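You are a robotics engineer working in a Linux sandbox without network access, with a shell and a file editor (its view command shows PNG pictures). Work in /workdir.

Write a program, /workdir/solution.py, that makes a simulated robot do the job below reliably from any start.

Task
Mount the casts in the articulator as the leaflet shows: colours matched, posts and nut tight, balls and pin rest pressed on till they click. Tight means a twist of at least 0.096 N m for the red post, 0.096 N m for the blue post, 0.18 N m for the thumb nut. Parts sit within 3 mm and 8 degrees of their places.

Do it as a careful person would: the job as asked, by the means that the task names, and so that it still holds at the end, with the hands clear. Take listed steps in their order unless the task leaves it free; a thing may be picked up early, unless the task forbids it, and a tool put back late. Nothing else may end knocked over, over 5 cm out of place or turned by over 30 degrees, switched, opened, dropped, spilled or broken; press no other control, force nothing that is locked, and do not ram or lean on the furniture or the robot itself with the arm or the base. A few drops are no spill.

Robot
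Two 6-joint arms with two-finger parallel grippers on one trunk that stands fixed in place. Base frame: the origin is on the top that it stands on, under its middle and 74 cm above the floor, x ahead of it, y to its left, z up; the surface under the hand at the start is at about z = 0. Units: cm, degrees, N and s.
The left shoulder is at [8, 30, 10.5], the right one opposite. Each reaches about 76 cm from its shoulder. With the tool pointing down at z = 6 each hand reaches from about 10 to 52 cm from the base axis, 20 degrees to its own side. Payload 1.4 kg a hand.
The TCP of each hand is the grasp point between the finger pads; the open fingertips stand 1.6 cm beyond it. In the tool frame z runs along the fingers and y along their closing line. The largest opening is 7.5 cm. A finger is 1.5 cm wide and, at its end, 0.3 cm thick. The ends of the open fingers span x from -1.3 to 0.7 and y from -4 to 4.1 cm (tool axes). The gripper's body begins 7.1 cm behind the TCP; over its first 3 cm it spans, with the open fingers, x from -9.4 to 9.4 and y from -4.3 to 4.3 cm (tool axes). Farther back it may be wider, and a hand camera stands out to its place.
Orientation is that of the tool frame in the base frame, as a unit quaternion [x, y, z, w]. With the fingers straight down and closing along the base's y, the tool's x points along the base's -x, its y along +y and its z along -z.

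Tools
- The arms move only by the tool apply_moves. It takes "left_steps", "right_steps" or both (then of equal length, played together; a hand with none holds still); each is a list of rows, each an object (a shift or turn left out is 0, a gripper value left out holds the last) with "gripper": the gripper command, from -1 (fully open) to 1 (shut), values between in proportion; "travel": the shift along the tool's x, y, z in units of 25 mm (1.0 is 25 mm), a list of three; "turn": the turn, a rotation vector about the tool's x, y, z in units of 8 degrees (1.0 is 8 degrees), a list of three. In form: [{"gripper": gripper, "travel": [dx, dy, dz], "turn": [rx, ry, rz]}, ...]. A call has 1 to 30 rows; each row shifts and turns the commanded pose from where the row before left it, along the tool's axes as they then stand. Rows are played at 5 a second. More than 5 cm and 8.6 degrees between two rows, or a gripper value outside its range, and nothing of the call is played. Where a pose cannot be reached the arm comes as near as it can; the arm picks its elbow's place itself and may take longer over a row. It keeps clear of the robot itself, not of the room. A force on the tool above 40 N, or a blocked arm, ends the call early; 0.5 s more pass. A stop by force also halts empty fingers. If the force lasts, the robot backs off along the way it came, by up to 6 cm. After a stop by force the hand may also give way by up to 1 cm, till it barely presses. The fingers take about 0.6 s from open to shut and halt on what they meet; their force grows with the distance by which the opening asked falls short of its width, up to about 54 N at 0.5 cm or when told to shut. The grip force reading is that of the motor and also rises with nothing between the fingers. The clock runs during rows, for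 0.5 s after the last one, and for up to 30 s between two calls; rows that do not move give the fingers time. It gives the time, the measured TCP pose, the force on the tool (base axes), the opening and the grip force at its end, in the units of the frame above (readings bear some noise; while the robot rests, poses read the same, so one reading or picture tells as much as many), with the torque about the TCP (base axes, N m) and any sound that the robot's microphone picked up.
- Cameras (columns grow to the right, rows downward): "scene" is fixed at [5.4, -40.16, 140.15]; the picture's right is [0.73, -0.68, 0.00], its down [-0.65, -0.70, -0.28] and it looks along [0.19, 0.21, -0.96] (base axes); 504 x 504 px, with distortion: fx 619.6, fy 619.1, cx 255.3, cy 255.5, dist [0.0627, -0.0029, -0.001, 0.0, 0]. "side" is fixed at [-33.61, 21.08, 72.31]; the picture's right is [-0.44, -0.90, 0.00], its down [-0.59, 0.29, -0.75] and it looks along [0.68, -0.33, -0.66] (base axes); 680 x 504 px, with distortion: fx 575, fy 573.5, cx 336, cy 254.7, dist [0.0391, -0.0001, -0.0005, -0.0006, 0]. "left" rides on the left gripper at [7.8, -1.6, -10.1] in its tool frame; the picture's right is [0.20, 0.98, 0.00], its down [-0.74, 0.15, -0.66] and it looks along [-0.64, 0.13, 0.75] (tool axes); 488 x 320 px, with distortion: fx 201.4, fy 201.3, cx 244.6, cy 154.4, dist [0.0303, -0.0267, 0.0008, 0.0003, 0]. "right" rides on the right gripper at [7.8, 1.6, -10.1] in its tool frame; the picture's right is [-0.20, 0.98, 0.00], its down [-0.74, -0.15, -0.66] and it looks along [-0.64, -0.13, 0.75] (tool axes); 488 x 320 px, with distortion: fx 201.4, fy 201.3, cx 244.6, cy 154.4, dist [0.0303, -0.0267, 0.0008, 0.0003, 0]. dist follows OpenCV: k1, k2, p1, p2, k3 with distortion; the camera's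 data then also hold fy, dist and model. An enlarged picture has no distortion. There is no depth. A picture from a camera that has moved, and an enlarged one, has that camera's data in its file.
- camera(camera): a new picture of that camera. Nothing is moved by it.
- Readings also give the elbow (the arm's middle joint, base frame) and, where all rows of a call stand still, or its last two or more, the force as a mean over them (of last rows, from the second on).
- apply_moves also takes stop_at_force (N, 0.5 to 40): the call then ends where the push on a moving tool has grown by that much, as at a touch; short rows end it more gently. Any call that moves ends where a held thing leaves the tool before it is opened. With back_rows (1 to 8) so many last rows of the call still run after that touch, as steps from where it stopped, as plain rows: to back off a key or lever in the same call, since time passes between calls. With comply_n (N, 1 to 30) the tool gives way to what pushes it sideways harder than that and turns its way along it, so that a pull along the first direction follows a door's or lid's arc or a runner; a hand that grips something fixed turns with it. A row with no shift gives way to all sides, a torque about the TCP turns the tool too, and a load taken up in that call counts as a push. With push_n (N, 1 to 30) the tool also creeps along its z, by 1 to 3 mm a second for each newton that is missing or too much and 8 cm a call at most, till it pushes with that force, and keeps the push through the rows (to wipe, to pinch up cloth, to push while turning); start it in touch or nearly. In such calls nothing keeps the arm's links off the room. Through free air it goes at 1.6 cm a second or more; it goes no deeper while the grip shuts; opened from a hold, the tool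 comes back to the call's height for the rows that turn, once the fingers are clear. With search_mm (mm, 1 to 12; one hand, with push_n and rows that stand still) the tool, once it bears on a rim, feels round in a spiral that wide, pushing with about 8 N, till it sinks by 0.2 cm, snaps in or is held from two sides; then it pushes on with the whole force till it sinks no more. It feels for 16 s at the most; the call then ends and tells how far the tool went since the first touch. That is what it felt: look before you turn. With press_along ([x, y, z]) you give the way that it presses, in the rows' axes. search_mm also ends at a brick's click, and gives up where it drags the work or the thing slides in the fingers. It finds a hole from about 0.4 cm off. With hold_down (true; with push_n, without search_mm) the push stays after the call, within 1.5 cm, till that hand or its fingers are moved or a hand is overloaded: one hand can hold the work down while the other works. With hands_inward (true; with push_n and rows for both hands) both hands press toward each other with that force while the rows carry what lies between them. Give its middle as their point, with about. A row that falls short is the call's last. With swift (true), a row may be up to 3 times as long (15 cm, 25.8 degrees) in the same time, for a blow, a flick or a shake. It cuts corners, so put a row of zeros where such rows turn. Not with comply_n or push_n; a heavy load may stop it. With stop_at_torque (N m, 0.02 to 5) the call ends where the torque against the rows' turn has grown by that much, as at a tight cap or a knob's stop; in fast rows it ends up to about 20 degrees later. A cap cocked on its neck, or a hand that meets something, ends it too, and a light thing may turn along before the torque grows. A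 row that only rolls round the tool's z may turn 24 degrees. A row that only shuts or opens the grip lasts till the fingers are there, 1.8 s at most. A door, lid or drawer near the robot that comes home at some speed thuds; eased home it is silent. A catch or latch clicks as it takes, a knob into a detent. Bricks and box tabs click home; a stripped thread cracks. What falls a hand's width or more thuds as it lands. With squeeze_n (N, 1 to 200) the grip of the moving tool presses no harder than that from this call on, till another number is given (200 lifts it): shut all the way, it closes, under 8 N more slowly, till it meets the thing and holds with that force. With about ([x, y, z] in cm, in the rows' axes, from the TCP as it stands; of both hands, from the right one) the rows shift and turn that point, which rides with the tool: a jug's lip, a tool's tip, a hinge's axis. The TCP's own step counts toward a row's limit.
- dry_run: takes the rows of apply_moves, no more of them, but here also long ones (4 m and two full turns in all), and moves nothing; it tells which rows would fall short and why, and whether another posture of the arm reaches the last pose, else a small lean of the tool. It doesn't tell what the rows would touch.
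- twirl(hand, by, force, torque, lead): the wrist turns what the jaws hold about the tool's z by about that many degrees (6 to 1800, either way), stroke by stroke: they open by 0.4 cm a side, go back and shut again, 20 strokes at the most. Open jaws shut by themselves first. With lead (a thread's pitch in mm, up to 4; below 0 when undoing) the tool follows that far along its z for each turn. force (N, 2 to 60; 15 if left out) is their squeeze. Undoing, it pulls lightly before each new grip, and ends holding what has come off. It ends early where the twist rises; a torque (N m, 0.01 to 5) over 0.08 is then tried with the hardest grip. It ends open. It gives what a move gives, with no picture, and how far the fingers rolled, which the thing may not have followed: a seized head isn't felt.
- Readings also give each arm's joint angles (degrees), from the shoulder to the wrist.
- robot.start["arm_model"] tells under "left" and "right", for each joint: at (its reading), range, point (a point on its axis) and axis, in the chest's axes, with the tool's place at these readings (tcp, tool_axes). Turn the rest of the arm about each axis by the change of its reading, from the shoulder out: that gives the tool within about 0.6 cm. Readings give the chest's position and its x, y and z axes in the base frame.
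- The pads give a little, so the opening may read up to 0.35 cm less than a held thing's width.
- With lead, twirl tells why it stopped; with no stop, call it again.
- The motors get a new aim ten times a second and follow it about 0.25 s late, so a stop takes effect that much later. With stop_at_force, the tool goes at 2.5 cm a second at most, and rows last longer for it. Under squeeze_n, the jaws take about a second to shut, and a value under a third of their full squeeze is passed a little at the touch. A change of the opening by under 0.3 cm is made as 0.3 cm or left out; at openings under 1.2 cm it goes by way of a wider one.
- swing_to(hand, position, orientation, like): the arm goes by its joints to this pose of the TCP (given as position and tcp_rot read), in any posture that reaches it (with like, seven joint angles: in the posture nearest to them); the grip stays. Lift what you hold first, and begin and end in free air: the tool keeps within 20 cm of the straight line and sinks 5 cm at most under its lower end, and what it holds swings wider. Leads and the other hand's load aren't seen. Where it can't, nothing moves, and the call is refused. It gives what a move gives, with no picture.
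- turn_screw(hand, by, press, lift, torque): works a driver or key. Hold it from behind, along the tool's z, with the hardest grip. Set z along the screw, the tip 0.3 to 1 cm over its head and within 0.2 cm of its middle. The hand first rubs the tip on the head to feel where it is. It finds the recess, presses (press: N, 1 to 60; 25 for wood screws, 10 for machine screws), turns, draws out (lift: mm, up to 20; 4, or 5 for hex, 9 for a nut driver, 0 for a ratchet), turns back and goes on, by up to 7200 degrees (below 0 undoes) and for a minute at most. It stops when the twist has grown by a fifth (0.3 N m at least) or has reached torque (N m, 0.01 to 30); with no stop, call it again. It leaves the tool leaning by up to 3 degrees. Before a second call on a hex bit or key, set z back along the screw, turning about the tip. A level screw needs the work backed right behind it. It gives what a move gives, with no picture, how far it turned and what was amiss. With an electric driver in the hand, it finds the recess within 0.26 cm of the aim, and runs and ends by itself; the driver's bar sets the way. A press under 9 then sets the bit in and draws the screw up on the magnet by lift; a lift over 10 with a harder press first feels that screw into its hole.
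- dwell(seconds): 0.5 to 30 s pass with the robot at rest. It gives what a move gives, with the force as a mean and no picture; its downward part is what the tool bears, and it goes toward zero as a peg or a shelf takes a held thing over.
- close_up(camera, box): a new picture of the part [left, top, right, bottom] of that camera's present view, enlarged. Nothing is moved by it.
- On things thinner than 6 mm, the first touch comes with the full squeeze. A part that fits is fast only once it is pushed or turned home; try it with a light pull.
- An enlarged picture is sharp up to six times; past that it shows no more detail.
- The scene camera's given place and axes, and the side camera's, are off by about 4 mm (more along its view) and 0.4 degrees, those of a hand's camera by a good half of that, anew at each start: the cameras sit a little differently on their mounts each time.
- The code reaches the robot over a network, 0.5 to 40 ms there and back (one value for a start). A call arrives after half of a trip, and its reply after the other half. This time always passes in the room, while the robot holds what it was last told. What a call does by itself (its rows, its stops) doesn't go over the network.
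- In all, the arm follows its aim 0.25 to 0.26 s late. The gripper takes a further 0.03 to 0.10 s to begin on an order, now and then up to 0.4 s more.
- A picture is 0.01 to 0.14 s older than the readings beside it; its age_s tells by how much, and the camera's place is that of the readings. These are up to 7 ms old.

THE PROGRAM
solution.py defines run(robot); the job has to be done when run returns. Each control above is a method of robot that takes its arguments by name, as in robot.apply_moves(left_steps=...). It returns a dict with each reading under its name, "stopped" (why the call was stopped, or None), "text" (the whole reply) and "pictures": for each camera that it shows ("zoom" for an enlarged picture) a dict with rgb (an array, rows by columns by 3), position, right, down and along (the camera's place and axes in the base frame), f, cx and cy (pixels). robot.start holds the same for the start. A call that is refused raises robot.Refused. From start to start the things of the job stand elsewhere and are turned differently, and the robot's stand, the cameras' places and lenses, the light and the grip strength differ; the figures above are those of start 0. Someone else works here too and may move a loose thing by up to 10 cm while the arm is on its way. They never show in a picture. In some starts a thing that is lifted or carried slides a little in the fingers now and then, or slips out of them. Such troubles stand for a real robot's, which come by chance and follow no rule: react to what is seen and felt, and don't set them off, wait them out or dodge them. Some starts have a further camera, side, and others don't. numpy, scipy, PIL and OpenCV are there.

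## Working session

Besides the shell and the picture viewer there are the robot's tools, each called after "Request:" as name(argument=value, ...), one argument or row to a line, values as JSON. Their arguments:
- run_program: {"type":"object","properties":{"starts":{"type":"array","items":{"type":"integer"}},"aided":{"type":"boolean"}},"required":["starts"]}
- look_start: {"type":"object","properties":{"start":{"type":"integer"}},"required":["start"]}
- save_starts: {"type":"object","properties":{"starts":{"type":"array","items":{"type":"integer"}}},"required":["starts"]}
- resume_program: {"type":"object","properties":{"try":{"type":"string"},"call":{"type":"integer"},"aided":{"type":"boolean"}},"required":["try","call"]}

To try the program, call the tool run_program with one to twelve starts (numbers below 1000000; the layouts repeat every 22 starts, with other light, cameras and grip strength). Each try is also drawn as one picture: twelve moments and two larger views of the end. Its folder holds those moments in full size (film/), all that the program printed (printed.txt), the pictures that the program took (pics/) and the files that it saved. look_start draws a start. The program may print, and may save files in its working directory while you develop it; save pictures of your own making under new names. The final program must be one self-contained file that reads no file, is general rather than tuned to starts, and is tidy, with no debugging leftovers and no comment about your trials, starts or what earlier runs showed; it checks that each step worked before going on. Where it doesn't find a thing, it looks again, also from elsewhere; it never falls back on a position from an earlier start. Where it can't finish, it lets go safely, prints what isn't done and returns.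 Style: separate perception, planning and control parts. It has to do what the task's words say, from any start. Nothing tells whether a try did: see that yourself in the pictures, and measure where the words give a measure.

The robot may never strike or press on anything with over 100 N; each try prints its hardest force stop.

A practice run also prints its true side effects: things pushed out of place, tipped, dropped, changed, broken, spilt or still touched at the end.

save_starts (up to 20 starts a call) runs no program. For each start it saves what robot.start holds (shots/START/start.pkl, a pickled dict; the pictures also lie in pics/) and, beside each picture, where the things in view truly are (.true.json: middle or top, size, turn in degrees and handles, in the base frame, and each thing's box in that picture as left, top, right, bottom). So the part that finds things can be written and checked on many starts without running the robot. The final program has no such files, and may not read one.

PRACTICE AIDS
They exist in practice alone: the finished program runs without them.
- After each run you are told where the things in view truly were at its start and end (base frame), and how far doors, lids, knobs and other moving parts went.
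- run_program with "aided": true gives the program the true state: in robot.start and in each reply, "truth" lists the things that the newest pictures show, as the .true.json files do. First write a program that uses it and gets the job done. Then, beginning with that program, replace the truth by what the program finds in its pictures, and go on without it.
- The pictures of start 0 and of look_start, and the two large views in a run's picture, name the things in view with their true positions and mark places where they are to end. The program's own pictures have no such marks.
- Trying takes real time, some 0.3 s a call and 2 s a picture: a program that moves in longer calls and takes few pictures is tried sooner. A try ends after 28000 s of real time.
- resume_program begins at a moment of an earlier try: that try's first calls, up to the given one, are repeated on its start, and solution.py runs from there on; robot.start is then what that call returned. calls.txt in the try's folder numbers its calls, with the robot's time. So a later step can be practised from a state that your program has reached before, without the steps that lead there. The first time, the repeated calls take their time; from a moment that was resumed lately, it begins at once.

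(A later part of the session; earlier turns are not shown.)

```bash
cd /workdir; cat src/f_planner.py
```

```text
# ======================================================================================
# Planning: grips and moves
# ======================================================================================

PAD = np.array([(x, 0, z) for z in np.arange(1.55, -1.6, -0.1) for x in np.arange(0.55, max(-1.5, 0.9 * z - 1.95), -0.1)])


@dataclass
class Grip:
    """A pose of the tool in a part's frame, the part's width between the pads, and a penalty.

    With a skew the hand comes turned about the upright, and the closing fingers turn the part.
    They also level it, as they always close along a level line.
    """
    pose: np.ndarray
    width: float
    cost: float = 0.0
    spare: float = 1.3
    skew: float = 0.0

    @property
    def opening(self):
        return min(self.width + self.spare, FULL_OPENING)

    def on(self, T):
        """Where the tool goes for this grip on a part at the pose T."""
        tool = T @ self.pose
        levelling = turn_onto(tool[:3, 1], unit(tool[:3, 1] * (1, 1, 0)))
        return turned(tool, rot(self.skew * Z) @ levelling, tool[:3, 3])


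def grips_at(centre, heights, width, yaws=(0,), tilts=range(-50, 51, 10), cost=0.0):
    """Grips whose pads close on an upright line of a part, between two heights.

    At yaw 0 they close along the part's y. A tilt turns the tool about its closing line.
    """
    out = []
    for tilt in tilts:
        lean = DOWN @ rot(tilt * DEG * Y)
        pad = PAD @ lean.T
        lift = heights[0] - pad[:, 2].min()
        ahead = -pad[pad[:, 2] + lift < heights[1] + 0.01, 0].mean() if tilt else 0.0
        out += [Grip(flat_pose(*centre, yaw * DEG) @ pose((ahead, 0, lift), lean), width, cost) for yaw in yaws]
    return out


def side_grips(heights, width):
    """Grips on a round part that lies on its side, with the fingertips just clear of the table."""
    out = []
    for tilt in (45, 50, 55, 60, 70, 80, 90, 100, 110, 120, 130, 135):
        for side in (1, -1):
            lean = DOWN @ rot(side * tilt * DEG * Y)
            pad = PAD @ lean.T
            ahead = -side * (width / 2 - 0.2 - (-side * pad[:, 0]).max())
            touching = pad[np.abs(pad[:, 0] + ahead) < 0.1, 2]
            lift = max(np.mean(heights) - touching.mean(), (heights[0] - pad[:, 2].min()) if tilt < 90 else -np.inf)
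            out.append(Grip(pose((ahead, 0, lift), lean), width, 0.3))
    return out


def end_grips(length):
    """Grips on both ends of a short round part that lies on its side."""
    lying = pose(length / 2 * Z, np.array([-Y, Z, -X]).T)
    return [Grip(lying @ grip.pose, length, 1.0) for grip in grips_at((0, 0), (-0.65, 0.5), length, both_ways(0))]


def tip_presses(centre, radius):
    """Poses in which the nearly shut fingertips bear on a ball, or with radius 0 on a flat top."""
    out = []
    for tilt in range(-20, 21, 5):
        lean = DOWN @ rot(tilt * DEG * Y)
        tip = (-0.5 * np.sign(tilt) * (radius == 0), 0, 1.55 + 0.9 * radius)
        out.append(Grip(pose(centre - lean @ tip, lean), 0.0, abs(tilt) / 10, 0.6))
    return out


def both_ways(*yaws):
    return [yaw + half for yaw in yaws for half in (0, 180)]


def cast_grips(heights):
    slanted = [g for s in (-1, 1) for g in grips_at((-0.51 * s, 0.14), heights, 6.5, both_ways(52 * s), cost=0.5)]
    return grips_at((0, 0), heights, 5.6, both_ways(0)) + grips_at((0, 1.4), heights, 6.65, both_ways(90), cost=0.5) + slanted


ANY_YAW = range(0, 360, 15)
GRIPS = {
    "base": grips_at((0, 0.5), (0.5, 1.5), 6.4, both_ways(90)) + grips_at((0, -4), (0.5, 1.5), 6.4, both_ways(90), cost=0.5),
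    "red post": grips_at((0, 0), (4.2, 6.7), 1.8, tilts=range(-70, 71, 10)) + side_grips((4.2, 6.7), 1.8),
    "beam": grips_at((0, 0), (0.15, 1.0), 2.2),
    "red ball": grips_at((0, 0), (0.25, 1.3), 1.8) + side_grips((0.15, 1.3), 1.8),
    "green plate": grips_at((0, 0), (0.2, 1.0), 5.6, ANY_YAW),
    "pin rest": grips_at((0, 0), (0.25, 1.2), 3.0),
    "lower cast": cast_grips((0.9, 2.3)),
    "wax bite": grips_at((0, -0.2), (0.15, 1.0), 5.1, both_ways(0)) + grips_at((0, 1.0), (0.15, 1.0), 6.6, both_ways(90), cost=0.5),
    "upper cast": cast_grips((2.0, 3.7)),
    "upper arm": grips_at((0, 2.6), (0.45, 1.2), 2.4, both_ways(90)),
    "incisal pin": grips_at((0, 0), (10.0, 11.6), 1.4, tilts=range(-35, 16, 5))
    + grips_at((0, 0), (10.0, 11.6), 1.4, tilts=(-60, -50, -40, 30, 40, 50), cost=4) + side_grips((10.0, 11.6), 1.4),
    "thumb nut": grips_at((0, 0), (0.3, 1.6), 2.8),
}
GRIPS.update({"blue post": GRIPS["red post"], "blue ball": GRIPS["red ball"], "orange plate": GRIPS["green plate"]})
OFF_CENTRE_GRIPS = {
    "red ball": end_grips(2.58),
    "blue ball": end_grips(2.58),
    "upper arm": [g for x in (-2.7, 2.7) for g in grips_at((x, 5.78), (0.45, 1.2), 2.4, both_ways(0))],
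    "beam": [g for x in (-3.5, 3.5) for g in grips_at((x, 0), (0.15, 1.0), 2.2)],
}
SCREW_GRIPS = {name: grips_at((0, 0), heights, width, tilts=(0, 5, -5, 10, -10, 20, -20, 30, -30, 40, -40, 50, -50)) for name, heights, width in (
    ("red post", (4.2, 6.7), 1.8), ("blue post", (4.2, 6.7), 1.8), ("thumb nut", (0.3, 1.6), 2.8))}
PRESSES = {"red ball": tip_presses(1.88 * Z, 0.7), "blue ball": tip_presses(1.88 * Z, 0.7), "pin rest": tip_presses(1.2 * Z, 0)}


def alike(name, T):
    """The turns about its own z that leave a part at the pose T as it is; on its side, y ends level."""
    if name not in ROUND_PARTS:
        yaws = np.array([0, np.pi][:1 + (name == "beam")])
    elif lies(T):
        yaws = np.arctan2(T[2, 1], T[2, 0]) + np.array([0, np.pi])
    else:
        yaws = np.array(ANY_YAW) * DEG - yaw_of(T)
    return pose(rotation=rot(yaws[:, None] * Z))


def solid_box(solid, margin):
    """The centre, half sizes and corner radius of a box around a solid."""
    halves = np.ptp(solid.corners, axis=0) / 2
    corners = np.abs(solid.corners - solid.centre)[:, :2]
    rounding = max(r for r in np.linspace(0, halves[:2].min(), 9)
                   if norm(np.maximum(corners - halves[:2] + r, 0)).max() < r + 0.06)
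    return solid.centre, halves + margin, rounding + margin


def box_balls(centre, halves, rounding):
    radius = max(halves.min(), 0.6)
    inner = np.maximum(halves - radius, 0)
    places = np.array(list(itertools.product(*(np.linspace(-h, h, int(np.ceil(h / radius)) + 1) for h in inner))))
    flat = np.maximum(np.abs(places[:, :2]) - halves[:2] + rounding, 0)
    excess = np.maximum(norm(flat) - max(rounding - radius, 0), 0) * (rounding > radius)
    places[:, :2] -= np.sign(places[:, :2]) * unit(flat) * excess[:, None]
    return np.c_[centre + places, np.full(len(places), radius)]


BOXES = {name: [solid_box(s, 0.4 * (name in SCENERY)) for s in shape.solids] for name, shape in SHAPES.items()}
BALLS = {name: np.vstack([box_balls(*box) for box in boxes]) for name, boxes in BOXES.items() if name not in SCENERY}


PARKINGS = np.array([(-15, -22, 106, 75, 90, 0), (-45, -22, 106, 75, 90, 0), (-60, 15, 80, 60, 90, 0)]) * DEG
CAUTIONS = 0.6, 0.1, -0.4
RELAY_COST = 3.0
SIGHT_LINE = np.linspace((7.8, 0, -10, 0), (3.8, 0, -2.5, 0), 6)


@dataclass
class Leg:
    """One carry: the hand, its grip, the pose to put the part in, and whether that is its seat."""
    side: str
    grip: Grip
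    goal: np.ndarray
    cost: float
    last: bool = False


class Planner:
    """Finds postures, routes and grips that keep clear of everything that is known."""

    def __init__(self, belief, eyes):
        self.belief, self.eyes, self.working = belief, eyes, None
        self.guards = {side: Guard(hand.chain, side) for side, hand in belief.hands.items()}
        self.obstacles = [(MAST_POSE @ pose(45 * Z), (2.6, 2.6, 45), 2.6), (pose(), (5.3, 5.3, 5), 5.3), (pose(), (4.3, 4.3, 11), 4.3)]
        self.caution, self.parking = CAUTIONS[0], PARKINGS[0]
        self.restless, self.random = 0.0, np.random.default_rng(0)

    def somehow(self, *plans):
        """What one of these ways of planning finds, as cautiously and with the idle arm as little aside as will do."""
        for self.caution, plan, self.parking in itertools.product(CAUTIONS, plans, PARKINGS):
            found = plan()
            if found is not None:
                return found
        self.caution, self.parking = CAUTIONS[0], PARKINGS[0]
        return None

    def held(self, side):
        return [n for n in SHAPES if self.belief.root(n) == side]

    def load(self, side):
        """Balls that fill what a hand holds, in tool axes."""
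        loads = [placed_balls(self.belief.frames[n].pose, BALLS[n]) for n in self.held(side)]
        return np.vstack(loads) if loads else None

    def room(self, side, moved=None, parked=False):
        """What one arm has to keep clear of, now or once the other is parked; moved gives other poses for some things."""
        poses = {n: self.belief.pose(n) for n in self.belief.known(SHAPES) if self.belief.root(n) is None}
        poses.update(moved or {})
        boxes = [(T @ pose(centre), halves, rounding) for n, T in poses.items() if T is not None
                 for centre, halves, rounding in BOXES[n]]
        for other, hand in self.belief.hands.items():
            boxes += [(T @ pose(hand.chain.foot), (3.7, 10.1, 6.7), 0.1) for T in (np.eye(4), hand.footing)]
            if other != side:
                boxes.append((pose(hand.chain.foot + (0, 0, 7)), (5.5, 5.5, 8), 5.5))
                balls = arm_balls(hand, other, self.parking if parked else hand.joints, FULL_OPENING)
                boxes += [(pose(b[:3]), (b[3] + 4,) * 3, b[3] + 4) for b in balls[balls[:, 3] > 0.75][::2]]
        return Room(boxes + self.obstacles)

    def clearance(self, side, room, joints, opening, load=None, table=0.0):
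        balls = arm_balls(self.belief.hands[side], side, joints, opening, load)
        guard = self.guards[side].clearance(joints, opening) - self.caution
        return np.minimum(room.clearance(balls, table), guard)

    def route(self, side, goal, opening):
        """Postures that lead the arm, with what it holds, to the posture goal."""
        hand, room, load = self.belief.hands[side], self.room(side), self.load(side)
        if self.clearance(side, room, goal[None], opening, load)[0] < -0.5:
            raise Trouble(f"something is in the {side} arm's way")

        def draw(random):
            for reach in (0.15, 0.3, 0.5, 0.9, 1.3):
                low, high = np.minimum(hand.joints, goal) - reach, np.maximum(hand.joints, goal) + reach
                yield from hand.chain.within(random.uniform(low, high, (60, 6)), 3 * DEG)

        for margin in (2.5, 1.2):
            route = find_route(hand.joints, goal, lambda q: self.clearance(side, room, q, opening, load), draw, margin)
            if route is not None:
                return np.array(route)
        raise Trouble(f"the {side} arm finds no free way")

    def eased(self, side, T):
        """The posture for a pose, with the tool leaning outward as far as the wrist needs it."""
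        hand = self.belief.hands[side]
        axis = unit(np.cross(T[:3, 3] - hand.chain.foot, Z))
        joints, slack = hand.joints_for(np.array([turned(T, rot(a * DEG * axis), T[:3, 3]) for a in range(0, 50, 3)]))
        return joints[np.argmax(slack > 2 * DEG)] if slack.max() > 2 * DEG else None

    def over(self, side, T, heights, opening):
        """The posture at the first of these heights over a pose that the arm reaches freely, or else at the last."""
        room, load = self.room(side), self.load(side)
        for height in heights:
            joints = self.eased(side, shifted(T, height * Z))
            if joints is not None and self.clearance(side, room, joints[None], opening, load)[0] > 0:
                break
        return joints

    def tool_costs(self, side, tools, openings, room, lift):
        """How bad each pose of the tool is for a hand that comes to it from above; inf where it won't do."""
        hand = self.belief.hands[side]
        costs = np.full(len(tools), np.inf)
        use = np.flatnonzero(tools[:, 2, 2] < -0.2)
        if not len(use):
            return costs
        ways = [hand.joints_for(shifted(tools[use], height * Z)) for height in (0, lift)]
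        slack = np.min([s for _, s in ways], 0)
        for opening in np.unique(openings[use][slack > 1.5 * DEG]):
            pick = np.flatnonzero((slack > 1.5 * DEG) & (openings[use] == opening))
            low, high = (q[pick] for q, _ in ways)
            free = self.clearance(side, room, low, opening, table=0.45)
            for share in (0.5, 1):
                still = free > 0.15
                if still.any():
                    free[still] = np.minimum(free[still], self.clearance(side, room, (low + share * (high - low))[still], opening))
            hidden = 2 * (1.2 - room.clearance(placed_balls(tools[use[pick]], SIGHT_LINE), np.inf)).clip(0, 1.5)
            costs[use[pick]] = np.where(free > 0.15, 0.5 / free.clip(0.1) + 6 * DEG / slack[pick] + hidden, np.inf)
        return costs + np.arccos(-tools[:, 2, 2].clip(-1, 1)) / (40 * DEG)

    def grip_costs(self, side, name, grips, T, lift, among=None):
        """For each grip on a part at the pose T: how bad it is, and the best turn of it about the part."""
        turns = alike(name, T)
        among = np.arange(len(grips)) if among is None else np.flatnonzero(among)
        tools = T @ turns @ np.array([grips[k].pose for k in among])[:, None]
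        openings = np.repeat([grips[k].opening for k in among], len(turns))
        costs = np.full((len(grips), len(turns)), np.inf)
        room = self.room(side, {name: T}, parked=True)
        costs[among] = self.tool_costs(side, tools.reshape(-1, 4, 4), openings, room, lift).reshape(len(among), -1)
        costs += self.restless * self.random.random(costs.shape[0])[:, None]
        return costs.min(1) + [g.cost / 2 for g in grips], turns[costs.argmin(1)]

    def viewpoint(self, side, target, roll, distance=10):
        """A free posture from which a hand's camera sees a point, with the tool rolled by that much."""
        hand, room = self.belief.hands[side], self.room(side, parked=True)
        outward = np.arctan2(*(target - hand.chain.foot)[1::-1])
        for farther, lean in itertools.product((0, 4, 8, 14, 20), (10, 20, 30, 0, 40, 50, -10)):
            R = rot(outward * Z) @ rot(-lean * DEG * Y) @ DOWN @ rot(roll * DEG * Z)
            joints, slack = hand.joints_for(pose(target - R @ (2, 0, distance + farther), R))
            if slack > 3 * DEG and self.clearance(side, room, joints[None], FULL_OPENING)[0] > 4:
                return joints
        return None

    def aside(self, side, joints, opening):
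        """A free posture like this one, but with the camera swung round the tool for a second view."""
        hand = self.belief.hands[side]
        rolls = np.outer(np.array([55, 45, 35]) * DEG, [1, -1]).ravel() * np.sign(hand.joints[5] - joints[5] + 1e-6)
        postures = joints + np.outer(rolls, np.eye(6)[5])
        free = self.clearance(side, self.room(side), postures, opening, self.load(side))
        fine = (free > 1.2) & (hand.chain.slack(postures) > 1.5 * DEG)
        return postures[fine.argmax()] if fine.any() else None

    def approach(self, name, grips):
        """The hand and the grip that come best to just over a part, or None."""
        raised = [replace(g, pose=shifted(g.pose, 0.6 * Z)) for g in grips]
        ways = {side: self.grip_costs(side, name, raised, self.belief.pose(name), 0.5) for side in SIDES}
        side = min(SIDES, key=lambda s: ways[s][0].min() + self.change_cost(s))
        costs, turns = ways[side]
        k = costs.argmin()
        return (side, replace(grips[k], pose=turns[k] @ grips[k].pose)) if np.isfinite(costs[k]) else None

    def change_cost(self, side):
        return 0.0 if side == self.working else 0.5

    def sweep(self, name, T, grips):
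        """The hand, the grip and the angle of the longest clockwise stroke that turns a part at T."""
        yaws = -np.arange(0, 720, 6) * DEG
        turns = pose(rotation=rot(yaws[:, None] * Z))
        strokes = []
        for side, grip in itertools.product(SIDES, grips):
            room = self.room(side, {name: T}, parked=True)
            costs = self.tool_costs(side, T @ turns[:60] @ grip.pose, np.full(60, grip.opening), room, 0.6)
            fine = np.tile(costs < 6, 2)
            for first in np.flatnonzero(fine[:60] & ~np.roll(fine, 1)[:60]):
                count = np.argmin(fine[first:])
                worth = min(count, 34) * (1 - 0.12 * (costs[(first + np.arange(count)) % 60].mean() + self.change_cost(side)))
                first, count = first + max(count - 34, 0) // 2, min(count, 34)
                strokes.append((worth, side, replace(grip, pose=turns[first] @ grip.pose), (count - 1) * 6 * DEG))
        return max(strokes, key=lambda s: s[0])[1:] if strokes else None

    def handy_rests(self, name, T, sides, near):
        """For each of a few places that these hands reach well: the free poses in which a part at T may be left there."""
        spots = grid_of([(14, -45), (52, 46)], 3.0)
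        rests = pose(level(spots, 0))[:, None] @ resting_poses(name, T)
        balls, free, awkward = placed_balls(rests.reshape(-1, 4, 4), BALLS[name]), np.inf, 0.05 * norm(spots - near[:2])
        for side in sides:
            room, outward = self.room(side, {name: None}, True), spots - self.belief.hands[side].chain.foot[:2]
            free = np.minimum(free, room.clearance(balls, np.inf).reshape(len(spots), -1))
            tools = pose(level(spots, 3), rot(np.arctan2(*outward.T[::-1])[:, None] * Z) @ rot(-10 * DEG * Y) @ DOWN)
            awkward += (np.abs(norm(outward) - 34) + self.tool_costs(side, tools, np.full(len(spots), 5.0), room, 3)) / len(sides)
        order = np.argsort(awkward - 2 * free.mean(1))
        order = order[np.isfinite(awkward[order]) & (free[order].max(1) > 2)]
        return [rests[k][free[k] > 2] for k in order[spread_out(spots[order], 7, 6)]]

    def transfer(self, name, T, goal, lift, drop):
        """The first leg of a part's way from T to its goal: straight there, or to a rest on the table for a new grip."""
        grips = GRIPS[name]
        takes = {side: self.grip_costs(side, name, grips, T, lift) for side in SIDES}
        gives = {side: self.grip_costs(side, name, grips, goal, drop) for side in SIDES}

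        def leg(side, take, give, to):
            costs = take[0] + give[0]
            k = costs.argmin()
            grip = replace(grips[k], pose=take[1][k] @ grips[k].pose)
            return Leg(side, grip, to @ give[1][k] @ inverse(take[1][k]), costs[k], to is goal)

        plans = [[leg(side, takes[side], gives[side], goal)] for side in SIDES]

        def cost(plan):
            return sum(one.cost for one in plan) + RELAY_COST * (len(plan) - 1) + self.change_cost(plan[0].side)

        for first, second in sorted(itertools.product(SIDES, SIDES), key=lambda p: takes[p[0]][0].min() + gives[p[1]][0].min()):
            floor = takes[first][0].min() + gives[second][0].min() + RELAY_COST + 2
            if min(map(cost, plans)) <= floor + 1:
                break
            for rests in self.handy_rests(name, T, {first, second}, goal[:3, 3]):
                if min(map(cost, plans)) <= floor + 1:
                    break
                for rest in rests:
                    put = self.grip_costs(first, name, grips, rest, 1.5, np.isfinite(takes[first][0]))
                    if np.isfinite(put[0].min()):
                        again = self.grip_costs(second, name, grips, rest, 1.5, np.isfinite(gives[second][0]))
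                        plans.append([leg(first, takes[first], put, rest), leg(second, again, gives[second], goal)])
        best = min(plans, key=cost)
        return best[0] if np.isfinite(cost(best)) else None

    def put_away(self, side, name, grip, fall=0.0):
        """Legs that take a part in this grip to handy places on the table, or so little over it; the best first."""
        T, room, legs = self.belief.pose(name), self.room(side, {name: None}, True), []
        for rest in itertools.chain(*self.handy_rests(name, T, [side], T[:3, 3])):
            rests = rest @ alike(name, np.eye(4))
            costs = self.tool_costs(side, shifted(rests @ grip.pose, fall * Z), np.full(len(rests), grip.opening), room, 1.5)
            costs[np.abs((rests @ grip.pose)[:, 2, 1]) > 0.14] = np.inf
            legs.append(Leg(side, grip, rests[costs.argmin()], costs.min()))
        return sorted((leg for leg in legs if np.isfinite(leg.cost)), key=lambda leg: leg.cost)

    def bring_nearer(self, name, T, goal, lift, drop):
        """A leg that takes a part, by whatever grip reaches it, to a place from where it can go on; or None."""
        grips = [replace(g, pose=turn @ g.pose, skew=skew * DEG, spare=g.spare + abs(skew) / 20, cost=g.cost + abs(skew) / 10)
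                 for turn in alike(name, T) for g in GRIPS[name] + OFF_CENTRE_GRIPS.get(name, [])
                 for skew in range(-30, 31, 10) if not skew or lies(T) or name not in ROUND_PARTS]
        tools, openings = np.array([g.on(T) for g in grips]), np.array([g.opening for g in grips])
        costs = np.array([self.tool_costs(side, tools, openings, self.room(side, parked=True), lift) for side in SIDES])
        costs += [g.cost + self.restless * self.random.random() for g in grips]
        best = zip(*np.unravel_index(np.argsort(costs, None)[:min(np.isfinite(costs).sum(), 3)], costs.shape))
        legs = (leg for hand, k in best for leg in self.put_away(SIDES[hand], name, grips[k])[:24:2])
        return next((leg for leg in legs if self.transfer(name, leg.goal, goal, 1.5, drop)), None)

    def room_for_posts(self):
        """Where a stud is too near an arm's foot to screw a post on: a leg that slides the base a little. Else None."""
        T, feet = self.belief.pose("base"), np.array([hand.chain.foot for hand in self.belief.hands.values()])

        def room_at(B):
            return norm(carry(B, np.array([step.seat for step in STEPS[:2]]))[:, None] - feet).min()

        if room_at(T) > 12.5:
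            return None
        middle, room = point(T, SHAPES["base"].centre), self.room("left", {"base": None}, True)
        goals = [shifted(turned(T, rot(yaw * DEG * Z), middle), shift)
                 for shift in level(np.vstack([circle(3.4)[::2], circle(2)[::5]]), 0) for yaw in range(-18, 19, 6)]
        for goal in sorted(goals, key=room_at, reverse=True)[:40]:
            if room.clearance(placed_balls(between(T, goal, (0.5, 1)), BALLS["base"]), np.inf).min() > 0.8:
                leg = self.somehow(lambda: self.transfer("base", T, goal, 1.5, 1.5))
                if leg and leg.last:
                    return leg
        return None

    def next_leg(self, step, seat):
        task = step.name, self.belief.pose(step.name), seat, step.lift, step.entry + 0.7
        return self.somehow(lambda: self.transfer(*task), lambda: self.bring_nearer(*task))


def spread_out(spots, apart, count):
    """The numbers of the first few spots that lie this far apart."""
    out = []
    for k, spot in enumerate(spots):
        if len(out) < count and (norm(spots[out] - spot) >= apart).all():
            out.append(k)
    return out


def resting_poses(name, T):
    """The poses in which a part that is now at T may be left on the table, with its middle over the origin."""
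    yaws = np.arange(0, 360, 45) * DEG
    count = 0 if name == "incisal pin" else 1 if name in ROUND_PARTS else 4 if name == "beam" else 8
    standing = [flat_pose(0, 0, yaw) for yaw in yaws[:count]]
    may_lie = name == "incisal pin" or lies(T) and name in ROUND_PARTS
    return np.array(standing + [lying_pose(name, 0, 0, yaw) for yaw in yaws if may_lie])
```

```bash
cd /workdir; sed -n 1,290p src/h_skills.py
```

```text
# ======================================================================================
# Control: taking, placing, screwing and pressing
# ======================================================================================

PITCH, HARDEST = 0.1, 200
WRIST_FRICTION = 0.08
STACK = "lower cast", "wax bite", "upper cast", "orange plate"
LOOKOUT_SPOTS = np.array([(20, 8), (38, 10), (30, 32), (8, 10), (55, 15), (55, 40), (25, 52), (-2, 14)], float)
TIP = (0, 0, 1.55)
PECKS = 16


class Hunt:
    """Where a part goes on, counted from where it seems to; each miss makes a spot less likely."""
    SPOTS = level(grid_of([(-0.45, -0.45), (0.46, 0.46)], 0.03), 0)

    def __init__(self):
        self.odds = self.near(np.zeros(3), 0.12)

    def near(self, spots, width=0.06):
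        return np.exp(-(norm(self.SPOTS - spots) / width) ** 2 / 2)

    def best(self):
        return self.SPOTS[(self.near(self.SPOTS[:, None]) @ self.odds).argmax()]

    def missed(self, spot):
        self.odds *= 1 - 0.9 * self.near(spot)


class Bench:
    """The robot at its table, with the skills that the job is made of."""

    def __init__(self, robot):
        self.belief = Belief()
        for side in SIDES:
            chain = Chain(robot.start["arm_model"][side], np.array(robot.start["chest position"]))
            self.belief.add_hand(side, chain, robot.start)
        self.eyes = Eyes(robot, self.belief)
        self.finder = Finder(self.belief, self.eyes)
        self.planner = Planner(self.belief, self.eyes)
        self.arms = {side: Arm(robot, side, self.belief, self.eyes, self.planner.guards[side]) for side in SIDES}
        self.calibrated, self.turned, self.leg, self.base_slid = set(), {}, None, False

    def go(self, arm, joints, opening=None):
        if joints is None:
            raise Trouble(f"the {arm.side} arm does not reach there")
        arm.travel(self.planner.route(arm.side, joints, max(arm.opening, opening or 0)), opening)
        for name in self.planner.held(arm.side):
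            self.loosen_in_hand(name, (0.02, 0.005, 0.02), (0.1, 0.5, 0.1))

    def go_over(self, arm, T, height, opening=None):
        """Go to well over a pose, and at least to a little over this height above it."""
        self.go(arm, self.planner.over(arm.side, T, height + np.array([2.5, 1.5, 0.8]), opening or arm.opening), opening)

    def park(self, arm, posture):
        if norm(arm.hand.joints - posture) > 5 * DEG:
            self.go(arm, posture)

    def use(self, side):
        """Get one arm ready for work: the other one out of its way, and its own errors measured."""
        arm = self.arms[side]
        self.park(self.arms[SIDES[side == "left"]], self.planner.parking)
        self.planner.working = side
        if side not in self.calibrated and self.belief.known(["base"]):
            self.calibrate(arm)
        return arm

    def calibrate(self, arm):
        for roll in (0, 60, -60):
            joints = self.planner.viewpoint(arm.side, point(self.belief.pose("base"), SHAPES["base"].centre), roll)
            if joints is not None:
                self.go(arm, joints, FULL_OPENING)
                self.eyes.see_fingers(arm.side)
                if not self.eyes.look(arm.side, ["base"])["base"].good and not roll:
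                    raise Unseen("base")
        self.calibrated.add(arm.side)

    def lookouts(self):
        """Move the arms from one posture to the next; yields the camera that each one gives a new view."""
        yield "scene"
        if self.planner.working:
            yield self.planner.working
        for swings in ((0, 0), (-30, -30), (45, -30), (-30, 45)):
            for swing, side in sorted(zip(swings, SIDES)):
                with contextlib.suppress(Trouble):
                    self.park(self.arms[side], PARKINGS[0] + np.eye(6)[0] * swing * DEG)
            yield "scene"
        for side in SIDES:
            for x, y in LOOKOUT_SPOTS * (1, 1 if side == "left" else -1):
                with contextlib.suppress(Trouble):
                    self.go(self.use(side), self.planner.viewpoint(side, np.array([x, y, 0.0]), 0, 18))
                    yield side

    def find(self, names):
        """Search for things till all are found but for mere scenery."""
        for name in names:
            self.belief.lose(name)
        for camera in self.lookouts():
            names = self.finder.search(camera, names)
            if not set(names) - set(SCENERY[1:]):
                return
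        if set(names) - set(SCENERY):
            raise Trouble(f"not found: {', '.join(names)}")

    def loosen_in_hand(self, name, shift, turn):
        """Allow for a slide of a held part, given along the tool's axes."""
        back = adjoint(inverse(self.belief.frames[name].pose))
        self.belief.loosen(name, back @ spread(shift, turn) @ back.T)

    def sight(self, arm, name):
        """Look at a part that is to be taken; where it does not plainly match, search the hand's whole view for it."""
        fit, T = self.eyes.look(arm.side, [name])[name], self.belief.pose(name)
        if fit.match < SURE_MATCH and self.belief.frames[name].parent is None:
            if self.finder.search(arm.side, [name]):
                self.rest_on_table(name, T, T)
                fit = self.eyes.look(arm.side, [name])[name]
            elif min(norm(self.belief.pose(name)[:3, 3] - T[:3, 3]) + 5 * gap(self.belief.pose(name), T @ turn)[1] for turn in alike(name, T)) > 2:
                raise Trouble(f"the {name} lies otherwise than was thought")
            else:
                return
        if not fit.good:
            raise Unseen(name)

    def reach_for(self, arm, name, grip, lift):
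        """Bring the open fingers around a part, looking at it on the way."""
        def aim(height=0.0):
            return shifted(grip.on(self.belief.pose(name)), height * Z)

        over = self.corners(name)[:, 2].max() - carry(aim(), PAD)[:, 2].min()
        above = self.planner.eased(arm.side, aim(over + 2.5))
        aside = None if above is None else self.planner.aside(arm.side, above, grip.opening)
        if aside is not None:
            self.go(arm, aside, grip.opening)
            self.eyes.look(arm.side, [name])
        self.go_over(arm, aim(), over, grip.opening)
        self.sight(arm, name)
        arm.glide(aim(max(min(lift, over + 0.4), 0.6)), 1.5)
        self.eyes.look(arm.side, [name])
        arm.settle(aim(), within=(0.12, 0.1))
        self.eyes.look(arm.side, [name])
        arm.settle(aim(), within=(0.15, 0.12))

    def take(self, arm, step, grip):
        name = step.name
        lift = step.lift if self.belief.frames[name].parent else 1.5
        if self.belief.frames[name].parent == "base":
            lift = step.entry + 0.7
        self.reach_for(arm, name, grip, lift)
        swing = gap(grip.on(self.belief.pose(name)), self.belief.pose(name) @ grip.pose)[1] / DEG
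        arm.fingers(0, squeeze_n=step.squeeze)
        if swing > 5:
            arm.call("dwell", seconds=0.5)
        if abs(arm.opening - grip.width) > 0.65:
            raise Trouble(f"the fingers missed the {name}")
        self.belief.hang(name, arm.side)
        self.loosen_in_hand(name, (0.04, 0.15, 0.03), (1.5, 0.7, 3.0))
        if swing > 5:
            self.belief.put(name, arm.side, inverse(grip.pose), spread(0.1, swing / 3))
        arm.glide(shifted(arm.pose, lift * Z))
        self.eyes.look(arm.side, [name])
        if arm.opening < grip.width - 0.7:
            raise Trouble(f"the {name} slid out of the fingers")

    def tool_for(self, name, T):
        """Where the hand has to be for the part that it holds to be at T."""
        return T @ inverse(self.belief.frames[name].pose)

    def watch(self, arm, name, onto, wide=False):
        """Look at a held part and at what it goes onto."""
        foot = self.belief.pose(name)[:3, 3]
        around = foot + level(circle(10.0 if wide else 3.0), -min(foot[2], 5.0 if wide else 1.5))
        return self.eyes.look(arm.side, [name, *onto], np.vstack([self.corners(name), around]))

    def watch_base(self, arm, step):
        """Take a wide look at a held part over its seat, and make sure that the articulator is still there."""
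        fits = self.watch(arm, step.name, step.onto, wide=True)
        in_view = [fits[name] for name in self.finder.family("base") if name in fits and fits[name].length > 5]
        if in_view and not any(fit.good for fit in in_view):
            raise Unseen("base")

    def corners(self, name):
        return carry(self.belief.pose(name), SHAPES[name].corners)

    def hold_at(self, arm, name, T, within=0.06, tries=3):
        arm.settle(self.tool_for(name, T), self.belief.frames[name].pose[:3, 3], (within, 0.15), tries)

    def line_up(self, arm, name, onto, goal, height):
        """Hold a part that high over its goal, till the cameras agree."""
        for attempt in range(4):
            self.hold_at(arm, name, shifted(goal(), height * Z))
            self.watch(arm, name, onto)
            if attempt == 0:
                self.eyes.look("scene", [name, *onto], np.vstack([self.corners(name), self.corners("base")]))
            miss = step_of(inverse(goal()) @ self.belief.pose(name))
            if norm(miss[:2]) < 0.08 and norm(miss[3:]) < 1.2 * DEG:
                return

    def height(self, name, goal):
        return self.belief.pose(name)[2, 3] - goal()[2, 3]

    def sink(self, arm, step, goal, aside):
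        """Lower a part under a light push till it stops; returns its height then."""
        name, stalls = step.name, 0
        height = self.height(name, goal)
        while height > step.rest + 0.1:
            inside = height < step.entry - 0.3
            here = (self.belief.pose(name)[:3, 3] - goal()[:3, 3]) * (1, 1, 0)
            stride = (0.5 if stalls else 1.5) if inside else max(height - step.entry, 0) + 0.5
            target = (here / 2 if inside else aside) + max(height - stride, step.rest - 0.3) * Z
            arm.glide(self.tool_for(name, shifted(goal(), target)), 0.3, learn=False)
            self.loosen_in_hand(name, 0.02, 0.5)
            self.watch(arm, name, step.onto)
            before, height = height, self.height(name, goal)
            stalls = stalls + 1 if height > before - 0.1 else 0
            held_up = height > target[2] + 0.3 and abs(height - step.entry) < 0.2
            if held_up or stalls > (2 if inside and height > step.rest + step.falls else 0):
                break
        return height

    def lower(self, arm, step, goal):
        """Line a held part up over its goal and lower it; where it lands on a rim, try around that spot."""
        name = step.name
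        self.go_over(arm, self.tool_for(name, goal()), step.entry)
        self.watch_base(arm, step)
        arm.glide(self.tool_for(name, shifted(goal(), (step.entry + 0.7) * Z)))
        self.watch_base(arm, step)
        hunt = Hunt()
        for _ in range(PECKS):
            aside = hunt.best()
            self.line_up(arm, name, step.onto, lambda: shifted(goal(), aside), step.entry + 0.3)
            height = self.sink(arm, step, goal, aside)
            if height < step.rest + step.falls:
                return
            hunt.missed((self.belief.pose(name)[:3, 3] - goal()[:3, 3]) * (1, 1, 0))
            if abs(height - step.entry) < 0.3:
                self.correct_height(name, "base", step.entry - 0.05 - height)
            arm.glide(shifted(arm.pose, (step.entry + 0.4 - height) * Z), learn=False)
        raise Trouble(f"the {name} does not go on")

    def set_down(self, arm, name, T):
        """Stand or lay a held part on the table."""
        self.go_over(arm, self.tool_for(name, T), 0)
        self.watch(arm, name, ())
        self.hold_at(arm, name, shifted(T, 0.8 * Z), 0.2, 2)
        for depth in (0.1, 0.45, 0.8, 1.15):
            before = arm.pose[2, 3]
            arm.glide(self.tool_for(name, shifted(T, -depth * Z)), 0.3, learn=False)
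            if depth > 0.1 and arm.pose[2, 3] > before - 0.18:
                break
        self.correct_height(name, None, -self.height(name, lambda: T))

    def correct_height(self, name, support, by):
        """Take in that a held part, which bears on something, is so much higher than was believed."""
        T, slope = self.belief.relative(name, support)[0], np.r_[self.belief.pose(name)[2, :3], 0, 0, 0]
        self.belief.absorb([(name, support, shifted(T, by * Z), np.outer(slope, slope) / 0.1 ** 2, np.zeros(6))])

    def let_go(self, arm, name, grip, parent, T):
        """Open the fingers, so that the part comes to rest at the height and the lean of the pose T."""
        belief = self.belief
        arm.fingers(grip.opening)
        belief.hang(name, parent)
        fall = max(belief.pose(name)[2, 3] - T[2, 3], 0)
        belief.frames[name].pose = shifted(belief.frames[name].pose, -fall * Z)
        belief.loosen(name, spread((0.1, 0.1, 0.06 + fall / 2), (1.5, 1.5, 2.0 * (name not in ROUND_PARTS))))
        self.rise_off(arm, name)

    def rise_off(self, arm, name):
        self.rise(arm, self.corners(name)[:, 2].max() - carry(arm.pose, PAD)[:, 2].min() + 1.0)

    def rise(self, arm, height):
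        joints = self.planner.eased(arm.side, shifted(arm.pose, height * Z))
        with contextlib.suppress(Halted):
            arm.glide(shifted(arm.pose, height * Z) if joints is None else arm.hand.true_pose(joints))

    def seat(self, step):
        """Where a part belongs: on what it goes onto, as that truly stands."""
        base, under = self.belief.pose("base"), step.onto[0]
        foot = np.add(step.seat, step.entry * Z)
        astray = point(self.belief.pose(under) @ inverse(SEATS[under]), foot) - point(base, foot)
        if under in ROUND_PARTS:
            astray = point(self.belief.pose(under), (0, 0, foot[2] - SEATS[under][2, 3])) - point(base, foot)
        return shifted(base @ SEATS[step.name], astray * (1, 1, 0))

    def rest_on_table(self, name, T, like):
        """Believe a part to be about at T, with the height and the lean of the pose like."""
        T = pose((*T[:2, 3], like[2, 3]), rot(yaw_of(T @ inverse(like)) * Z) @ like[:3, :3])
        self.belief.put(name, None, T, spread(0.01, 0.1))
        self.belief.stir(name, 0.3, 3)

    def leave(self, name, leg):
```

```bash
cd /workdir; sed -n 290,540p src/h_skills.py; cat src/f_steps.py
```

```text
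    def leave(self, name, leg):
        """Put a held part down on the table."""
        arm = self.use(leg.side)
        self.set_down(arm, name, leg.goal)
        self.let_go(arm, name, leg.grip, None, leg.goal)
        self.rest_on_table(name, self.belief.pose(name), leg.goal)
        self.eyes.look(arm.side, [name])

    def slide_base(self, leg):
        arm = self.use(leg.side)
        self.reach_for(arm, "base", leg.grip, 1.5)
        arm.fingers(0, squeeze_n=40)
        self.belief.hang("base", arm.side)
        self.base_slid = True
        try:
            arm.settle(self.tool_for("base", shifted(leg.goal, 0.1 * Z)), within=(0.4, 0.4), tries=2, pace=0.5)
        finally:
            self.let_go(arm, "base", leg.grip, None, leg.goal)
            self.rest_on_table("base", self.belief.pose("base"), leg.goal)
            self.eyes.look(arm.side, ["base"])

    def inspect(self, name):
        """Take a near look at a loose part, with the hand that is nearest to it."""
        centre = point(self.belief.pose(name), SHAPES[name].centre)
        arm = self.use(min(SIDES, key=lambda side: norm(self.arms[side].chain.foot - centre)))
        self.go(arm, self.planner.viewpoint(arm.side, centre, 0), FULL_OPENING)
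        self.sight(arm, name)

    def fetch(self, step):
        """Get a part into a grip in which it can go to its seat."""
        for _ in range(4):
            leg = self.planner.next_leg(step, self.seat(step))
            if leg is None:
                self.inspect(step.name)
                raise Trouble(f"no hand can bring the {step.name} to its place")
            self.leg = leg
            self.take(self.use(leg.side), step, leg.grip)
            if leg.last:
                return
            self.leave(step.name, leg)
        raise Trouble(f"no good grip on the {step.name}")

    def place(self, step):
        """Put the held part on its seat, and make sure that it is there."""
        name, arm = step.name, self.use(self.leg.side)
        turn = flat_pose(0, 0, yaw_of(inverse(self.seat(step)) @ self.leg.goal))
        if name not in ROUND_PARTS:
            turn = min(alike(name, np.eye(4)), key=lambda one: gap(one, turn)[1])
        self.lower(arm, step, lambda: self.seat(step) @ turn)
        self.let_go(arm, name, self.leg.grip, "base", shifted(self.seat(step), step.rest * Z))
        self.check_seated(arm, step)

    def astray(self, step):
        """How far a part is off its seat: sideways, in height and by its turn."""
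        T = inverse(self.seat(step)) @ self.belief.pose(step.name)
        turns = [flat_pose(0, 0, yaw_of(T))] if step.name in ROUND_PARTS else alike(step.name, T)
        return norm(T[:2, 3]), T[2, 3], min(gap(T, turn)[1] for turn in turns)

    def views_of(self, arm, name):
        """Yields cameras that see a thing, the hand's from one side after the other."""
        yield arm.side
        yield "scene"
        for roll in (0, 60, -60):
            joints = self.planner.viewpoint(arm.side, point(self.belief.pose(name), SHAPES[name].centre), roll)
            if joints is not None:
                self.go(arm, joints)
                yield arm.side

    def check_seated(self, arm, step):
        name, match = step.name, 0
        for camera in self.views_of(arm, name):
            fit = self.eyes.look(camera, [name, *step.onto], self.corners(name))[name]
            match = max(match, fit.match * (fit.length > 1))
            if fit.good:
                break
        if match < 0.33:
            raise Unseen(name)
        aside, height, turn = self.astray(step)
        if aside > 0.4 or height > step.rest + 0.4 or turn > 8 * DEG:
            raise Trouble(f"the {name} does not sit right")
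        self.bed_in(step, step.rest)

    def bed_in(self, step, height):
        """Take in that a part stands upright over its seat, at this height."""
        T = shifted(self.seat(step), height * Z)
        T = T @ flat_pose(0, 0, yaw_of(inverse(T) @ self.belief.pose(step.name)))
        self.belief.insist(step.name, "base", inverse(self.belief.pose("base")) @ T, 0.08, (0.7, 0.7, 90))

    def press(self, step):
        """Press a part down with the fingertips, harder and harder till it clicks."""
        name = step.name
        way = self.planner.somehow(lambda: self.planner.approach(name, PRESSES[name]))
        if way is None:
            raise Trouble(f"no hand can press the {name}")
        side, grip = way
        arm = self.use(side)

        def aim(height):
            return shifted(self.belief.pose(name) @ grip.pose, height * Z)

        self.go_over(arm, aim(0), 0, grip.opening)
        self.eyes.look(side, [name, *step.onto], self.corners(name))
        for height in (0.5, 0.3):
            arm.settle(aim(height), TIP, (0.1, 0.15), 3)
            self.eyes.look(side, [name, *step.onto], self.corners(name))
        with contextlib.suppress(Trouble):
            for force in range(0, 37, 4):
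                arm.bear_down(aim(-0.2), TIP, force)
                if arm.reading.get("heard"):
                    break
        clicked = arm.reading.get("heard")
        arm.regain_aim()
        self.rise(arm, 2.5)
        if not clicked:
            raise Trouble(f"the {name} did not click")
        self.belief.loosen(name, spread((0, 0, 0.3), 0))
        self.bed_in(step, 0)


class Screwing:
    """One hand at work on a part that sits on its thread. Angles count clockwise."""

    def __init__(self, bench, step):
        self.bench, self.belief, self.step, self.name = bench, bench.belief, step, step.name
        way = bench.planner.somehow(lambda: bench.planner.sweep(self.name, self.thread(), SCREW_GRIPS[self.name]))
        if way is None:
            raise Trouble(f"no hand can turn the {self.name}")
        side, self.grip, self.reach = way
        self.arm, self.friction = bench.use(side), WRIST_FRICTION
        bench.turned.setdefault(self.name, 0.0)

    @property
    def to_go(self):
        return self.step.turns * TURN - self.bench.turned[self.name]

    def thread(self):
        """The pose of the part, with the base's axes."""
        return pose(self.belief.pose(self.name)[:3, 3], self.belief.pose("base")[:3, :3])

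    def come(self):
        grip = replace(self.grip, pose=inverse(self.belief.pose(self.name)) @ self.thread() @ self.grip.pose)
        self.bench.reach_for(self.arm, self.name, grip, 0.6)

    def clamp(self, squeeze):
        self.arm.fingers(0, squeeze_n=squeeze)
        if abs(self.arm.opening - self.grip.width) > 0.6:
            raise Unseen(self.name)

    def turn(self, start, end, sunk=-0.02, push=0.0):
        if start != end:
            angles = np.linspace(start, end, int(abs(end - start) / (8 * DEG)) + 2)
            spiral = pose(np.outer(angles * PITCH / TURN + sunk, -Z), rot(np.outer(angles, -Z)))
            self.arm.trace(self.thread() @ spiral @ self.grip.pose, push)

    def stroke(self, start, end, squeeze=HARDEST, push=0.0):
        """Grip at one angle, turn to another, let go and return; gives the twist met."""
        bench, arm, step = self.bench, self.arm, self.step
        self.turn(0, start)
        self.clamp(squeeze)
        self.turn(start, end, 0.08 * (end > start), push)
        twist = arm.twist
        bench.turned[self.name] += end - start
        arm.fingers(self.grip.opening)
        self.turn(end, 0)
        self.belief.loosen(self.name, spread((0.02, 0.02, 0.08), (0.2, 0.2, 0)))
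        self.belief.stir("base", 0.05, 0.5)
        bench.watch(arm, self.name, step.onto)
        bench.bed_in(step, step.rest * max(self.to_go / (step.turns * TURN), 0))
        arm.settle(self.thread() @ self.grip.pose, within=(0.15, 0.15), tries=2)
        return twist

    def run_down(self):
        """Turn the part to just short of its seat, and learn what twist the wrist reads by its own friction."""
        angle = self.to_go - 0.25 * TURN
        count = int(np.ceil(angle / self.reach))
        self.friction = np.median([self.stroke(0, angle / count, 20) for _ in range(count)] or [self.friction])

    def tighten(self, push=0.0):
        """Turn with the hardest grip till the twist has risen enough twice."""
        tight = 0
        while tight < 2 and self.to_go > -3 * TURN:
            twist = self.stroke(0, min(self.reach, max(self.to_go + 45 * DEG, 50 * DEG)), push=push)
            tight += twist - self.friction > self.step.twist
        self.bench.turned[self.name] = self.step.turns * TURN
        if not tight:
            raise Trouble(f"the {self.name} does not get tight")

    def run(self):
        self.come()
        self.run_down()
        self.tighten()
        self.bench.rise_off(self.arm, self.name)


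class StackScrewing(Screwing):
    """Screws the nut on, which drags the loose stack of casts round with it and shifts it in its play."""

    def stack_yaw(self):
        for name in STACK:
            self.belief.stir(name, 0.1, 5)
        names = ["upper cast", "upper arm", self.name]
        for camera in (self.arm.side, "scene"):
            if self.bench.eyes.look(camera, names, self.bench.corners("upper cast"))["upper cast"].good:
                break
        return yaw_of(self.belief.relative("upper cast", "base")[0])

    def tighten(self, push=14.0):
        """Turning the nut back drags the stack back, and a push holds it there while the nut is turned home."""
        yaw = self.stack_yaw()
        for _ in range(3):
            for _ in range(5):
                if yaw > 0:
                    break
                self.stroke(min(45 * DEG - 6 * yaw, self.reach), 0, push=-2.0)
                yaw = self.stack_yaw()
            super().tighten(push * (yaw < 4 * DEG))
            yaw = self.stack_yaw()
            if abs(yaw) < 4.5 * DEG:
                return
            self.stroke(min(90 * DEG, self.reach), 0)
            yaw = self.stack_yaw()
        super().tighten(push)

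    def off_centre(self):
        names = ["upper arm", "beam", "base", self.name]
        for name in (*STACK, "upper arm", self.name):
            self.belief.stir(name, 0.15, 1)
        for camera in self.bench.views_of(self.arm, self.name):
            self.bench.eyes.look(camera, names)
        return (self.belief.pose("upper arm") - self.belief.pose("base") @ SEATS["upper arm"])[:3, 3] * (1, 1, 0)

    def run(self):
        super().run()
        for _ in range(3):
            off = self.off_centre()
            if norm(off) < 0.12:
                return
            self.come()
            self.clamp(20)
            self.arm.settle(shifted(self.arm.pose, -off), within=(0.05, 0.2), tries=3)
            self.arm.fingers(self.grip.opening)
            self.bench.rise_off(self.arm, self.name)
# ======================================================================================
# Planning: the leaflet's steps
# ======================================================================================


@dataclass
class Step:
    """How one part goes on. Its seat is given in the base's frame, and the heights count from there.

    The part first meets what it goes onto at the height entry, and sinks to the height rest;
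    it may be let go so much higher as it falls by itself. One that is screwed goes on by so many
    turns, till it bears the twist (N m).
    """
    name: str
    seat: tuple
    onto: tuple
    entry: float
    rest: float = 0.0
    falls: float = 0.25
    lift: float = 1.5
    squeeze: float = 20.0
    pressed: bool = False
    turns: int = 0
    twist: float = 0.0


STEPS = [
    Step("blue post", (5.5, 5.8, 1.5), ("base",), 1.2, 0.42, lift=2.0, squeeze=25, turns=4, twist=0.096),
    Step("red post", (-5.5, 5.8, 1.5), ("base",), 1.2, 0.42, lift=2.0, squeeze=25, turns=4, twist=0.096),
    Step("beam", (0, 5.8, 8.3), ("base", "red post", "blue post"), 2.0, squeeze=30),
    Step("blue ball", (5.5, 5.8, 9.3), ("blue post", "beam"), 1.0, 0.2, 0.55, squeeze=35, pressed=True),
    Step("red ball", (-5.5, 5.8, 9.3), ("red post", "beam"), 1.0, 0.2, 0.55, squeeze=35, pressed=True),
    Step("green plate", (0, 0, 1.5), ("base",), 0.6),
    Step("pin rest", (0, -6.8, 1.5), ("base",), 0.7, 0.2, pressed=True),
    Step("lower cast", (0, 0, 2.5), ("green plate",), 0.6),
    Step("wax bite", (0, 0.55, 5.8), ("lower cast",), 0.5, squeeze=4),
    Step("upper cast", (0, 0, 6.4), ("wax bite", "lower cast"), 0.7),
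    Step("orange plate", (0, 0, 10.15), ("upper cast",), 0.6),
    Step("upper arm", (0, 0, 10.85), ("orange plate", "red ball", "blue ball"), 2.1, squeeze=40),
    Step("incisal pin", (0, -6.8, 2.7), ("upper arm",), 9.6, lift=3.5, squeeze=30),
    Step("thumb nut", (0, 0, 12.05), ("orange plate", "upper arm"), 1.15, 0.57, turns=6, twist=0.18),
]
SEATS = {"base": np.eye(4)} | {step.name: pose(step.seat) for step in STEPS}
```

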